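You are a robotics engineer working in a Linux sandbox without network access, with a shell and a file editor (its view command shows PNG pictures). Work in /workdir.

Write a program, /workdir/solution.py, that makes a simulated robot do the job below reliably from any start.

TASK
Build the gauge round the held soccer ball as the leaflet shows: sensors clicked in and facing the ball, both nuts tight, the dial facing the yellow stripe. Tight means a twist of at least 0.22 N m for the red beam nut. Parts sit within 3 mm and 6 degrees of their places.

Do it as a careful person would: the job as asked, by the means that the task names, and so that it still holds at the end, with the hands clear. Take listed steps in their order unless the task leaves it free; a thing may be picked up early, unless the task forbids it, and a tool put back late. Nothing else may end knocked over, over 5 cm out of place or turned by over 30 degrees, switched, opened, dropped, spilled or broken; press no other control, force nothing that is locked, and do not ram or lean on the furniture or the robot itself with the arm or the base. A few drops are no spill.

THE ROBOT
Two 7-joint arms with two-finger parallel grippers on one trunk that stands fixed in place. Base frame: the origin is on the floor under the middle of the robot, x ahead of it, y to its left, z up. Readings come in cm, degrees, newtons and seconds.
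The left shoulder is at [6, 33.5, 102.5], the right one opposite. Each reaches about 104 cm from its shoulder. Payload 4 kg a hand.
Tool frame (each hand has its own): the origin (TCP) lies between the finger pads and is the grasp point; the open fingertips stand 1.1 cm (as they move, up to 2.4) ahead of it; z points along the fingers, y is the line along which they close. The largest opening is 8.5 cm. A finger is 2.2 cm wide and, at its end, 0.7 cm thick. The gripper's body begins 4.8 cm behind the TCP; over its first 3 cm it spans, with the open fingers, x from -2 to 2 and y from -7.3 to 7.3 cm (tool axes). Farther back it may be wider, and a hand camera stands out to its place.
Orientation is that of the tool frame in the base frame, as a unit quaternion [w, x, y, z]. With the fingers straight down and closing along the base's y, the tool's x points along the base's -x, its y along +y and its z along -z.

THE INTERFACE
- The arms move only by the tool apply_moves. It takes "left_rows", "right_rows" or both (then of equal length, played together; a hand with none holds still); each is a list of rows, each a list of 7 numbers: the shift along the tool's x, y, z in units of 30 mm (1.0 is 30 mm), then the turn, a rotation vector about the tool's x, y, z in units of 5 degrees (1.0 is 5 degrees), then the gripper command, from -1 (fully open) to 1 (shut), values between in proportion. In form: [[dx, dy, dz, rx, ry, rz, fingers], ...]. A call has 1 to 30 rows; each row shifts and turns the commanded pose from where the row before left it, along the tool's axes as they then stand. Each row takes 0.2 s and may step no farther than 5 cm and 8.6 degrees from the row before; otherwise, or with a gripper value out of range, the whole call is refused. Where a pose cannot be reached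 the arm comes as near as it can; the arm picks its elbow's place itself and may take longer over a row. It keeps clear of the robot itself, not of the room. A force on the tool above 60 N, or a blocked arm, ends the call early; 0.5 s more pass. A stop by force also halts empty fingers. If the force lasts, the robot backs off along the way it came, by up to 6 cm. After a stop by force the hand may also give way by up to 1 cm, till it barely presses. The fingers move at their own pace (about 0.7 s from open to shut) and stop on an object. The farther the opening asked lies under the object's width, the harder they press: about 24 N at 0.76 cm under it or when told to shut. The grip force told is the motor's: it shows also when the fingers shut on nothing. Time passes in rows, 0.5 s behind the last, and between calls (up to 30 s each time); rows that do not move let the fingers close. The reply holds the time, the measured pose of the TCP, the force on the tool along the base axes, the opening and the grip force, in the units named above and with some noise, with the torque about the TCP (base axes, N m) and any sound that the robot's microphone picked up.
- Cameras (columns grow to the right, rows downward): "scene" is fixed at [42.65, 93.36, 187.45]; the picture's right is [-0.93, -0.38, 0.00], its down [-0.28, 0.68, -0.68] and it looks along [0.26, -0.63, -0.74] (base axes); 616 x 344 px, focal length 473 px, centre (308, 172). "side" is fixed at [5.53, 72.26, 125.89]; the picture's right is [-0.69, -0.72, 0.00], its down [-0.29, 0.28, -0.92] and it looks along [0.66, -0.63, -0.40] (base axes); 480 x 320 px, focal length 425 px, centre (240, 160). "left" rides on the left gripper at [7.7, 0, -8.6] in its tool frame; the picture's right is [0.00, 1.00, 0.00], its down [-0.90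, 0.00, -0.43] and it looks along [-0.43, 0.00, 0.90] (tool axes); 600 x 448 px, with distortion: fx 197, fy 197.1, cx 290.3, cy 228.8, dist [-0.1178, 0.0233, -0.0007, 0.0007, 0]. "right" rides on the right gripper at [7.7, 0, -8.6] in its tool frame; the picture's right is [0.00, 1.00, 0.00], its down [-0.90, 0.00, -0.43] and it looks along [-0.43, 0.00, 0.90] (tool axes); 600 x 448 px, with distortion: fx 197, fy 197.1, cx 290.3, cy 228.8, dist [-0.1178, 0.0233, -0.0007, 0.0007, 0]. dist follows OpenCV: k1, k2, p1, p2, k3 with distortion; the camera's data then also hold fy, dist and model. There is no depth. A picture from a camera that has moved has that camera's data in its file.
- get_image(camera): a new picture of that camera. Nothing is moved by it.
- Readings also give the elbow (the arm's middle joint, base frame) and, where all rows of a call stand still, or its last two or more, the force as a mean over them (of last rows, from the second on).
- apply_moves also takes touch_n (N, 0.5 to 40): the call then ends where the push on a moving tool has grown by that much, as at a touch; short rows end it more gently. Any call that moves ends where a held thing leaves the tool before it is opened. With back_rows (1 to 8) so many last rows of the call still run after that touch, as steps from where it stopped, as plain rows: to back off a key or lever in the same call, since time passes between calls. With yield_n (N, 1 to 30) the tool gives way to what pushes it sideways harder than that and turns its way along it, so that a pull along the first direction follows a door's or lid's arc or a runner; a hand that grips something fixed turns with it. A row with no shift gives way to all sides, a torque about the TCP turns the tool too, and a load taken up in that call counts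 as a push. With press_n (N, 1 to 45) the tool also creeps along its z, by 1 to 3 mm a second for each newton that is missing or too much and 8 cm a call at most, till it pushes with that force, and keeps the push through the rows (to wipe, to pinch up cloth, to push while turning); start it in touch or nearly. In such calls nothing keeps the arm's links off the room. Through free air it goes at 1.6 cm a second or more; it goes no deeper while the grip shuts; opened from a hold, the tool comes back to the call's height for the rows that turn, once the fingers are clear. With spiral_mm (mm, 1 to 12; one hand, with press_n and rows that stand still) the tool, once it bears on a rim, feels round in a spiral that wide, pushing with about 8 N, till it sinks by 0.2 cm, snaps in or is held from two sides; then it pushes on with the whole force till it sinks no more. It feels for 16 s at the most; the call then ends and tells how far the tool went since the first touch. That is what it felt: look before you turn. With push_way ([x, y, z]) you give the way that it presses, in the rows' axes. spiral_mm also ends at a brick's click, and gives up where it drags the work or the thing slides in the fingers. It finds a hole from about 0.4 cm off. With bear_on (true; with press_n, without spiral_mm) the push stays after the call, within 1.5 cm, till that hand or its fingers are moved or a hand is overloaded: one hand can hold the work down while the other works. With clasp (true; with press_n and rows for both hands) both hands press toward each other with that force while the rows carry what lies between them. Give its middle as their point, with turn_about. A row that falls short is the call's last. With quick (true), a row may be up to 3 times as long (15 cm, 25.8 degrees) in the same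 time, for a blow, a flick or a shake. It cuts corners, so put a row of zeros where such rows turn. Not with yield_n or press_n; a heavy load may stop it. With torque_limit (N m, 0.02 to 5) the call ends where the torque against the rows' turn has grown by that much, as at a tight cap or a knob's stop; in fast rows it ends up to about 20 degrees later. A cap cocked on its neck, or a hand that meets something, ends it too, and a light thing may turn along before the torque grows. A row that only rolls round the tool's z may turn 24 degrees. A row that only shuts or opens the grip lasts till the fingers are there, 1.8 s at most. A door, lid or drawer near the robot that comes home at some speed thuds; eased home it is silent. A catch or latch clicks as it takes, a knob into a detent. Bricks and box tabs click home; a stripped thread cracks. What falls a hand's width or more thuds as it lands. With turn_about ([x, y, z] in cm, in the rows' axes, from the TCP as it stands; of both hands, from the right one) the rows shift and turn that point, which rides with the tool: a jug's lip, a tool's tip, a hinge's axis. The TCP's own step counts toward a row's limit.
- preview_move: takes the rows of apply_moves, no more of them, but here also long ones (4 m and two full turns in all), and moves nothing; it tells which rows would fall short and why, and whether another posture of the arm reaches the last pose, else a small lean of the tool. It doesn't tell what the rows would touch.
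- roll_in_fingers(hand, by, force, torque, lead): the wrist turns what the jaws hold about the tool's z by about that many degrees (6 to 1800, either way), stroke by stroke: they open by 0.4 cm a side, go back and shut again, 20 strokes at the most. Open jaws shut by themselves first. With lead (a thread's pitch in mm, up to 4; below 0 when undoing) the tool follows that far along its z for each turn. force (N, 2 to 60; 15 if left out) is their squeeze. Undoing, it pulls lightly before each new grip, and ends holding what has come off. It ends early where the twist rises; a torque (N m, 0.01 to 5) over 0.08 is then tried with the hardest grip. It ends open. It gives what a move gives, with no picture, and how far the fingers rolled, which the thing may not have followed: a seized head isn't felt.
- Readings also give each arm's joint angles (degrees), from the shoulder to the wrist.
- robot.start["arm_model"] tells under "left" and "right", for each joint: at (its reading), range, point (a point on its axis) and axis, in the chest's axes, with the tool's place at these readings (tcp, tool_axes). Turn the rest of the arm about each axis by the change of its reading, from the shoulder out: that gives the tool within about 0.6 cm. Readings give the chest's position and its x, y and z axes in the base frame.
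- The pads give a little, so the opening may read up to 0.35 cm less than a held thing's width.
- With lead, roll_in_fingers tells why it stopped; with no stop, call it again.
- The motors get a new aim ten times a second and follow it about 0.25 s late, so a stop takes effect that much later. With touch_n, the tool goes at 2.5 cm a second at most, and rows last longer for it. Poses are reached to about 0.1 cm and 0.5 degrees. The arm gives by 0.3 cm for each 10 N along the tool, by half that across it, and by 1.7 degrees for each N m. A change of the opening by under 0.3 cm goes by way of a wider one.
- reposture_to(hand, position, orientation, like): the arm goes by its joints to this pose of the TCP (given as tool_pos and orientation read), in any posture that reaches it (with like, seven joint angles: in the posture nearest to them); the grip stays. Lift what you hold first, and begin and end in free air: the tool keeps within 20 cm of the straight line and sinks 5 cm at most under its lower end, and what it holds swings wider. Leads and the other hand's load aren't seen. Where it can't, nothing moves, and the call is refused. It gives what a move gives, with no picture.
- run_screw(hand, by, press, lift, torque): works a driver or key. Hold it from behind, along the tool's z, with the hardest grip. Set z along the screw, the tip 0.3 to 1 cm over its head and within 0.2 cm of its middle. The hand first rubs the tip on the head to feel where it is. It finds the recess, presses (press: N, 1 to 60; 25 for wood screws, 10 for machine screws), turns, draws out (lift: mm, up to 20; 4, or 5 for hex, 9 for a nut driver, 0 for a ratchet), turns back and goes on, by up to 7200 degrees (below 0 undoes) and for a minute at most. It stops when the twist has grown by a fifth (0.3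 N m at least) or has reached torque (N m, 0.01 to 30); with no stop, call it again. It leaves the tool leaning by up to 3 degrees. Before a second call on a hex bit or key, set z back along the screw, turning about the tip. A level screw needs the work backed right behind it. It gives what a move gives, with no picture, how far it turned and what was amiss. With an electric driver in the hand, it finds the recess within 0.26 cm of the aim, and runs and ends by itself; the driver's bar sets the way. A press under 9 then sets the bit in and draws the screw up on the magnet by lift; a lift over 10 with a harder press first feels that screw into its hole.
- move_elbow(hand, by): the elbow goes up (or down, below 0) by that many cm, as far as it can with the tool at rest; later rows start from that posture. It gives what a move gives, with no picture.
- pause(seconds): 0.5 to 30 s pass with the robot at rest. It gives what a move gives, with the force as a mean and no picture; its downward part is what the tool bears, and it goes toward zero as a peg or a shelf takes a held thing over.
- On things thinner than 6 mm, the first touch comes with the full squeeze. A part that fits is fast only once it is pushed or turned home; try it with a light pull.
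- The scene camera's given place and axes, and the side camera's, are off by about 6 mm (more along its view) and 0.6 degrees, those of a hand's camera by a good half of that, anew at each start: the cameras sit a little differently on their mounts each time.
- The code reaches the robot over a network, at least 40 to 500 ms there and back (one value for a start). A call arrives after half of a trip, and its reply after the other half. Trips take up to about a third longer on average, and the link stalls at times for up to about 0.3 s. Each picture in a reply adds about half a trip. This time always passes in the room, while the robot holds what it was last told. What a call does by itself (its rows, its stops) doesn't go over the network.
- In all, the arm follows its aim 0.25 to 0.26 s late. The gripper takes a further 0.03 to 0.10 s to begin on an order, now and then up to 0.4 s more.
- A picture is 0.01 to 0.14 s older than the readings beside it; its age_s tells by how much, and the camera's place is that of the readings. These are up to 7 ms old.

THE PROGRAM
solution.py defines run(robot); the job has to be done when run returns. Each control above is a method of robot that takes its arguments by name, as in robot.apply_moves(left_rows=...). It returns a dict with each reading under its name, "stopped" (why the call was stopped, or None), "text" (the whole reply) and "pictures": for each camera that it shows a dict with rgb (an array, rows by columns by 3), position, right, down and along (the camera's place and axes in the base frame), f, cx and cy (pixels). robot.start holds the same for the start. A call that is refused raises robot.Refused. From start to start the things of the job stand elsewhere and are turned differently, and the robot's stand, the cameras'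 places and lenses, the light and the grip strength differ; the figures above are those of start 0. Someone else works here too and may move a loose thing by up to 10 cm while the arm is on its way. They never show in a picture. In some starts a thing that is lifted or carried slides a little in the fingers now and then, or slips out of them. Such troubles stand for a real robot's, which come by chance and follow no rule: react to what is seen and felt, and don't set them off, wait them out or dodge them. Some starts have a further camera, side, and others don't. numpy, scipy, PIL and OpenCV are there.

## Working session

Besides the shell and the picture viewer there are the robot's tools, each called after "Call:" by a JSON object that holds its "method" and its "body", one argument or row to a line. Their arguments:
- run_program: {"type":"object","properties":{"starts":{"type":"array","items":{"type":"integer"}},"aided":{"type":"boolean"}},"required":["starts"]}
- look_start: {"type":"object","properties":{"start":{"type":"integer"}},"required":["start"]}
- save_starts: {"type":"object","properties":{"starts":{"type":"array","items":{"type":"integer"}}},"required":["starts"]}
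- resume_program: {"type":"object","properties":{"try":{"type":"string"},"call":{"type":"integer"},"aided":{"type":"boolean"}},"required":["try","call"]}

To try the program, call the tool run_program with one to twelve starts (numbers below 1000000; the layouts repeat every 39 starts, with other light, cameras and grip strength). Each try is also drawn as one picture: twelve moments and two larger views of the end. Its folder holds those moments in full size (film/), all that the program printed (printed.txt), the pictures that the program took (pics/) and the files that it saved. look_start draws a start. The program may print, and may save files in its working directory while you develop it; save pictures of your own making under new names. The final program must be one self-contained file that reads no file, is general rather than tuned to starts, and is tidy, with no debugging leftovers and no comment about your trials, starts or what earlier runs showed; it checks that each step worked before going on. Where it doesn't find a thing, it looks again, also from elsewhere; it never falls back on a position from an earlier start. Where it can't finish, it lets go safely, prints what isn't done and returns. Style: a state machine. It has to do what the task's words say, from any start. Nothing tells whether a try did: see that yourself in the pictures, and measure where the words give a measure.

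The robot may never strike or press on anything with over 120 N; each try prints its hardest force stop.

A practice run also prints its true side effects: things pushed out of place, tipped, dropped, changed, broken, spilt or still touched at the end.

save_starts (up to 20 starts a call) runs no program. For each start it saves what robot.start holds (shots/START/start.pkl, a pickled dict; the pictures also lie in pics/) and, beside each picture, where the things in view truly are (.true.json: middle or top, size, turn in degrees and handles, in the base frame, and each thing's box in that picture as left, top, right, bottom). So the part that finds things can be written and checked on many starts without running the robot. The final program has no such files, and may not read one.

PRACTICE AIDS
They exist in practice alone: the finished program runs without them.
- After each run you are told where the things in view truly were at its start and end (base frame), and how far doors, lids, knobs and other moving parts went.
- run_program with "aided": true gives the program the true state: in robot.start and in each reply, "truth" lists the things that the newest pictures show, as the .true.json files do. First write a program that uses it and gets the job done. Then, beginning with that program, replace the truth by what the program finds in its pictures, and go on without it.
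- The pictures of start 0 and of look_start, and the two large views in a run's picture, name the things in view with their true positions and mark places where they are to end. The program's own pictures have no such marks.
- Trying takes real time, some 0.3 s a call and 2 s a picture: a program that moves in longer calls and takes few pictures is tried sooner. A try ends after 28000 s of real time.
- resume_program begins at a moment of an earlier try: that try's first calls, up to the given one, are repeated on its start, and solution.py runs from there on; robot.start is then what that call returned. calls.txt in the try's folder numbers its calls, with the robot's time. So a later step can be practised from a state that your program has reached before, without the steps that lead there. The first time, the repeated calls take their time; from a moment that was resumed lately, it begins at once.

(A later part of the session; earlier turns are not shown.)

```bash
cd /workdir && cat runs/007_start0/log.txt
```

```text
9.9 [0. 0. 0.] 1 0  err [0.02 0.03 0.01] [-0.13  0.24  0.22] [0.4, -0.4, 0.1] 8.52 
11.6 [0. 0. 0.] 1 3  err [0.02 0.03 0.  ] [-0.13  0.24  0.22] [-0.9, 0.7, -0.3] 8.52 
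12.7 [1. 0. 0.] 1 0  err [-0.03 -0.01  0.08] [-0.13  0.24  0.22] [-0.8, -0.2, -0.5] 8.52 
13.8 [1. 0. 0.] 1 0  err [0.01 0.01 0.09] [-0.13  0.24  0.22] [-0.3, 0.9, 0.6] 8.52 
14.8 [-1. -0. -0.] 1 0  err [-0.13  0.    0.  ] [-0.25  0.24  0.21] [0.0, 0.2, 0.6] 8.52 
16.0 [-1. -0. -0.] 1 0  err [-0.02 -0.05  0.01] [-0.25  0.13  0.21] [0.6, -0.3, -0.5] 8.52 
17.1 [-0.1 -0.  -0. ] 1 0  err [-0.05 -0.01  0.04] [-0.25  0.24  0.21] [1.3, -0.3, 0.0] 8.52 
18.1 [-0.1 -0.  -0. ] 1 0  err [-0.03 -0.06  0.03] [-0.13  0.24  0.22] [0.3, -0.5, -0.5] 8.52 
19.2 [0.05 0.   0.  ] 1 0  err [ 0.   -0.02  0.06] [-0.13  0.24  0.22] [-0.1, 0.0, -0.8] 8.52 
20.2 [0.05 0.   0.  ] 1 0  err [-0.05 -0.02  0.05] [-0.25  0.24  0.21] [-0.3, 0.2, -0.4] 8.52 
21.2 [0.05 0.   0.  ] 1 0  err [-0.1  -0.02  0.05] [-0.13  0.24  0.22] [-1.0, -0.4, -0.1] 8.52 
22.3 [0.05 0.   0.  ] 1 0  err [-0.05 -0.01  0.05] [-0.25  0.24  0.21] [0.7, -0.5, 0.1] 8.52 
23.4 [0. 1. 0.] 1 0  err [ 0.01 -0.03  0.01] [-0.25  0.24  0.21] [0.6, -0.1, -0.3] 8.52 
24.5 [0. 1. 0.] 1 0  err [-0.02 -0.05 -0.04] [-0.25  0.24  0.21] [0.3, -0.4, -0.3] 8.52 
25.5 [-0. -1. -0.] 1 0  err [ 0.17  0.04 -0.08] [-0.13  0.24  0.22] [0.5, -0.5, 0.9] 8.52 
26.6 [-0. -1. -0.] 1 0  err [ 0.09  0.02 -0.08] [-0.13  0.24  0.22] [0.3, -0.1, -0.4] 8.52 
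27.6 [-0.  -0.1 -0. ] 1 0  err [ 0.17  0.   -0.08] [-0.13  0.24  0.22] [-0.5, 0.0, 0.1] 8.52 
28.7 [-0.  -0.1 -0. ] 1 0  err [ 0.1   0.09 -0.06] [-0.13  0.24  0.22] [-0.2, 0.4, 0.0] 8.52 
29.7 [0.   0.05 0.  ] 1 0  err [ 0.1   0.03 -0.07] [-0.25  0.24  0.21] [0.5, -1.0, 0.6] 8.52 
30.8 [0.   0.05 0.  ] 1 0  err [ 0.11 -0.02  0.07] [-0.13  0.24  0.22] [0.2, 0.2, -0.6] 8.52 
31.8 [0.   0.05 0.  ] 1 0  err [0.04 0.   0.06] [-0.25  0.24  0.21] [0.1, 0.6, -0.9] 8.52 
32.9 [0.   0.05 0.  ] 1 0  err [ 0.04 -0.05  0.06] [-0.13  0.24  0.22] [0.3, -0.2, -0.3] 8.52 
33.9 [0. 0. 1.] 1 0  err [-0.04 -0.06 -0.02] [-0.25  0.24  0.21] [0.0, -0.4, -0.7] 8.52 
35.0 [0. 0. 1.] 1 0  err [ 0.02 -0.05  0.  ] [-0.13  0.24  0.22] [0.1, 0.5, 0.2] 8.52 
36.0 [-0. -0. -1.] 1 0  err [-0.01 -0.05  0.07] [-0.25  0.24  0.21] [-0.2, 0.6, -0.4] 8.52 
37.0 [-0. -0. -1.] 1 0  err [-0.05 -0.05  0.13] [-0.13  0.24  0.22] [0.0, 0.1, 0.1] 8.52 
38.1 [-0.  -0.  -0.1] 1 0  err [-0.04 -0.04  0.02] [-0.25  0.24  0.21] [-1.1, 0.5, 0.1] 8.52 
39.1 [-0.  -0.  -0.1] 1 0  err [0.07 0.   0.03] [-0.25  0.24  0.21] [0.1, -0.5, 1.1] 8.52 
40.2 [0.   0.   0.05] 1 0  err [ 0.06  0.   -0.  ] [-0.13  0.24  0.22] [-0.5, 0.3, -0.3] 8.52 
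41.2 [0.   0.   0.05] 1 0  err [ 0.08 -0.01  0.05] [-0.13  0.24  0.22] [0.5, 0.4, 0.2] 8.52 
42.3 [0.   0.   0.05] 1 0  err [ 0.06 -0.02 -0.02] [-0.13  0.24  0.22] [0.5, 0.0, -0.3] 8.52 
43.4 [0.   0.   0.05] 1 0  err [-0.05 -0.06  0.08] [-0.13  0.24  0.22] [-0.4, -0.5, 0.1] 8.52 
44.6 [0. 0. 6.] 2 0  err [ 0.09 -0.03  0.01] [-0.13  0.13  0.22] [0.3, 0.1, 0.1] 8.52 
45.6 [0. 0. 0.] 1 0  err [ 0.07 -0.04 -0.08] [-0.25  0.24  0.21] [0.2, 0.9, -0.7] 8.52 
47.5 [ 0.  0. -6.] 2 3  err [0.03 0.04 0.1 ] [-0.13  0.24  0.22] [0.5, 0.3, 0.0] 8.52 
48.9 [0. 0. 0.] 2 0  err [-0.02  0.03  0.07] [ 0.06 -0.02 -0.09] [0.7, -0.8, -0.1] 8.52 
50.2 [0. 0. 0.] 2 0  err [ 0.04  0.02 -0.01] [ 0.24  0.02 -0.09] [0.2, -0.6, -0.2] 8.52 
51.8 [0. 0. 0.] 1 0  err [0.03 0.02 0.  ] [0.11 0.02 0.01] [0.8, 0.5, 0.0] 0.0 
53.1 [ 0.  0. -6.] 2 0  err [ 0.12 -0.01 -0.03] [0.11 0.02 0.01] [-0.2, 0.1, 0.1] 0.0 
54.9 [ 0.  0. -3.] 3 0 {'touch_n': 3} err [0.02 0.1  1.56] [0.11 0.13 0.01] [-0.4, 0.3, 1.7] 0.0 stopped in row 3 (right hand): the force on the tool changed by as much as was asked; the commanded pose now lies on the row's line, as far along as the tool got
time: 54.9
left_tool_pos: [42.54, 17.44, 106.61]
left_orientation: [0.0, 0.0, 1.0, 0.0]
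left_wrist_force: [0.1, 0.3, 0.1]
left_wrist_torque: [0.01, -0.02, 0.02]
left_gripper_width: 8.54
left_grasp_force: 0.1
left_joint angles: [-5.2, 15.6, -37.2, 88.0, 9.5, 79.6, 147.4]
left_elbow: [16.67, 34.51, 143.2]
right_tool_pos: [56.02, -19.9, 76.56]
right_orientation: [-0.001, 0.996, 0.0, 0.086]
right_wrist_force: [-0.4, 0.3, 1.7]
right_wrist_torque: [0.02, 0.01, 0.01]
right_gripper_width: 0.0
right_grasp_force: 19.3
right_joint angles: [20.5, 43.4, 6.7, 102.6, -4.6, 24.6, -12.0]
right_elbow: [33.33, -23.26, 133.22]
right joints allow a turn about the tool's z of: [210.0, -250.0]
chest position: [-0.03, 0.01, 102.49]
chest axes: [[1.0, 0.0, 0.0], [0.0, 1.0, 0.0], [0.0, 0.0, 1.0]]
stopped in row 3 (right hand): the force on the tool changed by as much as was asked; the commanded pose now lies on the row's line, as far along as the tool got [ 56.02 -19.9   76.56]
56.3 [0. 0. 0.] 1 2  err [ 0.04 -0.1  -0.03] [-0.   -0.11 -0.  ] [-0.8, 0.0, -0.1] 0.0 
57.4 [0. 0. 1.] 1 0  err [ 0.03 -0.11  0.01] [-0.   -0.11 -0.  ] [-0.3, 0.0, -1.1] 0.0 
59.7 [ 0.  0. -2.] 10 0 {'touch_n': 3} err [ 0.03 -0.02  0.98] [-0.   -0.11 -0.  ] [0.0, 0.1, 0.4] 0.0 stopped in row 7 (right hand): the force on the tool changed by as much as was asked; the commanded pose now lies on the row's line, as far along as the tool got
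time: 59.7
left_tool_pos: [42.54, 17.44, 106.61]
left_orientation: [0.0, 0.0, 1.0, 0.0]
left_wrist_force: [-0.3, -0.3, -0.2]
left_wrist_torque: [-0.01, -0.04, -0.02]
left_gripper_width: 8.54
left_grasp_force: 0.1
left_joint angles: [-5.2, 15.6, -37.2, 88.0, 9.5, 79.6, 147.4]
left_elbow: [16.67, 34.51, 143.2]
right_tool_pos: [56.05, -19.92, 76.54]
right_orientation: [-0.001, 0.996, 0.0, 0.087]
right_wrist_force: [0.0, 0.1, 0.4]
right_wrist_torque: [0.01, 0.02, 0.02]
right_gripper_width: 0.0
right_grasp_force: 19.4
right_joint angles: [20.5, 43.4, 6.7, 102.7, -4.6, 24.6, -12.0]
right_elbow: [33.2, -23.45, 132.95]
right joints allow a turn about the tool's z of: [210.0, -250.0]
chest position: [-0.03, 0.01, 102.49]
chest axes: [[1.0, 0.0, 0.0], [0.0, 1.0, 0.0], [0.0, 0.0, 1.0]]
stopped in row 7 (right hand): the force on the tool changed by as much as was asked; the commanded pose now lies on the row's line, as far along as the tool got [ 56.05 -19.92  76.54]
61.1 [0. 0. 0.] 1 2  err [-0.01  0.    0.  ] [0. 0. 0.] [-0.5, 0.0, 0.4] 0.0 
62.2 [0. 0. 1.] 1 0  err [-0.04 -0.03 -0.01] [0. 0. 0.] [-0.2, 0.7, 0.9] 0.0 
65.9 [ 0.  0. -2.] 20 0 {'touch_n': 6} err [-0.12 -0.11  1.  ] [0.   0.11 0.  ] [0.1, -0.1, 0.7] 0.0 stopped in row 15 (right hand): the force on the tool changed by as much as was asked; the commanded pose now lies on the row's line, as far along as the tool got
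time: 65.9
left_tool_pos: [42.54, 17.44, 106.61]
left_orientation: [0.0, 0.0, 1.0, 0.0]
left_wrist_force: [-0.3, -0.2, -0.3]
left_wrist_torque: [0.0, 0.02, 0.02]
left_gripper_width: 8.54
left_grasp_force: 0.1
left_joint angles: [-5.2, 15.6, -37.2, 88.0, 9.5, 79.6, 147.4]
left_elbow: [16.67, 34.51, 143.2]
right_tool_pos: [55.93, -20.03, 76.54]
right_orientation: [-0.001, 0.996, 0.0, 0.086]
right_wrist_force: [0.1, -0.1, 0.7]
right_wrist_torque: [0.02, -0.02, -0.01]
right_gripper_width: 0.0
right_grasp_force: 19.9
right_joint angles: [20.3, 43.3, 6.6, 102.9, -4.6, 24.5, -11.9]
right_elbow: [33.03, -23.34, 133.36]
right joints allow a turn about the tool's z of: [210.0, -250.0]
chest position: [-0.03, 0.01, 102.49]
chest axes: [[1.0, 0.0, 0.0], [0.0, 1.0, 0.0], [0.0, 0.0, 1.0]]
stopped in row 15 (right hand): the force on the tool changed by as much as was asked; the commanded pose now lies on the row's line, as far along as the tool got [ 55.93 -20.03  76.54]
67.3 [0. 0. 0.] 1 2  err [0.08 0.01 0.01] [-0.   -0.11 -0.  ] [1.0, 0.6, 0.0] 0.0 
68.8 [ 0.   0.  -0.2] 1 2  err [0.09 0.02 0.21] [-0.   -0.11 -0.  ] [-0.6, 0.5, 3.6] 0.0 
70.2 [ 0.   0.  -0.2] 1 2  err [0.09 0.02 0.41] [-0.   -0.11 -0.  ] [-2.1, -0.7, 7.0] 0.0 
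71.3 [0.  0.  0.6] 1 0  err [ 0.11  0.01 -0.12] [0. 0. 0.] [-0.3, 0.5, -0.3] 0.0 
74.3 [0. 0. 0.] 1 10 {'press_n': 10} err [ 0.13  0.01 -0.19] [-0.   -0.11 -0.  ] [-2.8, -1.4, 9.5] 0.0 
time: 74.3
left_tool_pos: [42.52, 17.44, 106.62]
left_orientation: [0.0, 0.0, 1.0, 0.0]
left_wrist_force: [0.2, -0.4, -0.4]
left_mean force: [0.11, -0.06, -0.04]
left_wrist_torque: [-0.03, -0.01, 0.01]
left_gripper_width: 8.54
left_grasp_force: 0.1
left_joint angles: [-5.2, 15.6, -37.2, 88.0, 9.5, 79.6, 147.4]
left_elbow: [16.67, 34.51, 143.2]
right_tool_pos: [56.06, -20.02, 76.55]
right_orientation: [-0.001, 0.996, 0.0, 0.087]
right_wrist_force: [-2.8, -1.4, 9.5]
right_mean force: [-2.88, -1.25, 8.85]
right_wrist_torque: [-0.04, 0.15, -0.01]
right_gripper_width: 0.0
right_grasp_force: 19.4
right_joint angles: [20.3, 43.4, 6.6, 102.6, -4.6, 24.6, -11.9]
right_elbow: [33.41, -23.49, 132.86]
right joints allow a turn about the tool's z of: [220.0, -250.0]
chest position: [-0.05, 0.01, 102.49]
chest axes: [[1.0, 0.0, 0.0002], [0.0, 1.0, 0.0], [-0.0002, 0.0, 1.0]] [ 56.06 -20.02  76.55]
75.8 [0. 0. 0.] 1 2  err [0. 0. 0.] [0. 0. 0.] [-2.1, -0.8, 10.0] 0.0 
77.2 [0. 0. 0.] 1 2  err [0. 0. 0.] [0. 0. 0.] [-2.7, -1.1, 9.5] 0.0 
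78.2 [0. 0. 2.] 1 0  err [ 0.08  0.14 -0.64] [0. 0. 0.] [0.7, 0.9, -0.7] 0.0 
79.7 [0. 0. 0.] 1 2  err [ 0.1   0.15 -0.64] [0. 0. 0.] [-1.6, -0.4, -0.1] 0.0 
time: 79.7
left_tool_pos: [42.54, 17.43, 106.61]
left_orientation: [0.0, 0.0, 1.0, 0.0]
left_wrist_force: [-0.2, 0.0, -0.8]
left_mean force: [-0.04, -0.13, -0.27]
left_wrist_torque: [-0.04, 0.0, 0.02]
left_gripper_width: 8.54
left_grasp_force: 0.1
left_joint angles: [-5.2, 15.6, -37.2, 88.0, 9.5, 79.6, 147.4]
left_elbow: [16.67, 34.51, 143.2]
right_tool_pos: [56.16, -19.87, 77.91]
right_orientation: [-0.001, 0.996, 0.0, 0.087]
right_wrist_force: [-1.6, -0.4, -0.1]
right_mean force: [-0.08, -0.22, 0.03]
right_wrist_torque: [0.01, 0.01, -0.01]
right_gripper_width: 0.0
right_grasp_force: 19.6
right_joint angles: [20.7, 41.9, 6.9, 102.1, -4.4, 26.6, -12.2]
right_elbow: [32.27, -23.8, 133.65]
right joints allow a turn about the tool's z of: [210.0, -250.0]
chest position: [-0.03, 0.01, 102.49]
chest axes: [[1.0, 0.0, 0.0], [0.0, 1.0, 0.0], [0.0, 0.0, 1.0]] ['stopped', 'text', 'time', 'left_tool_pos', 'left_orientation', 'left_wrist_force', 'left_mean force', 'left_wrist_torque', 'left_gripper_width', 'left_grasp_force', 'left_joint angles', 'left_elbow', 'right_tool_pos', 'right_orientation', 'right_wrist_force', 'right_mean force', 'right_wrist_torque', 'right_gripper_width', 'right_grasp_force', 'right_joint angles', 'right_elbow', "right joints allow a turn about the tool's z of", 'chest position', 'chest axes', 'pictures']
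```

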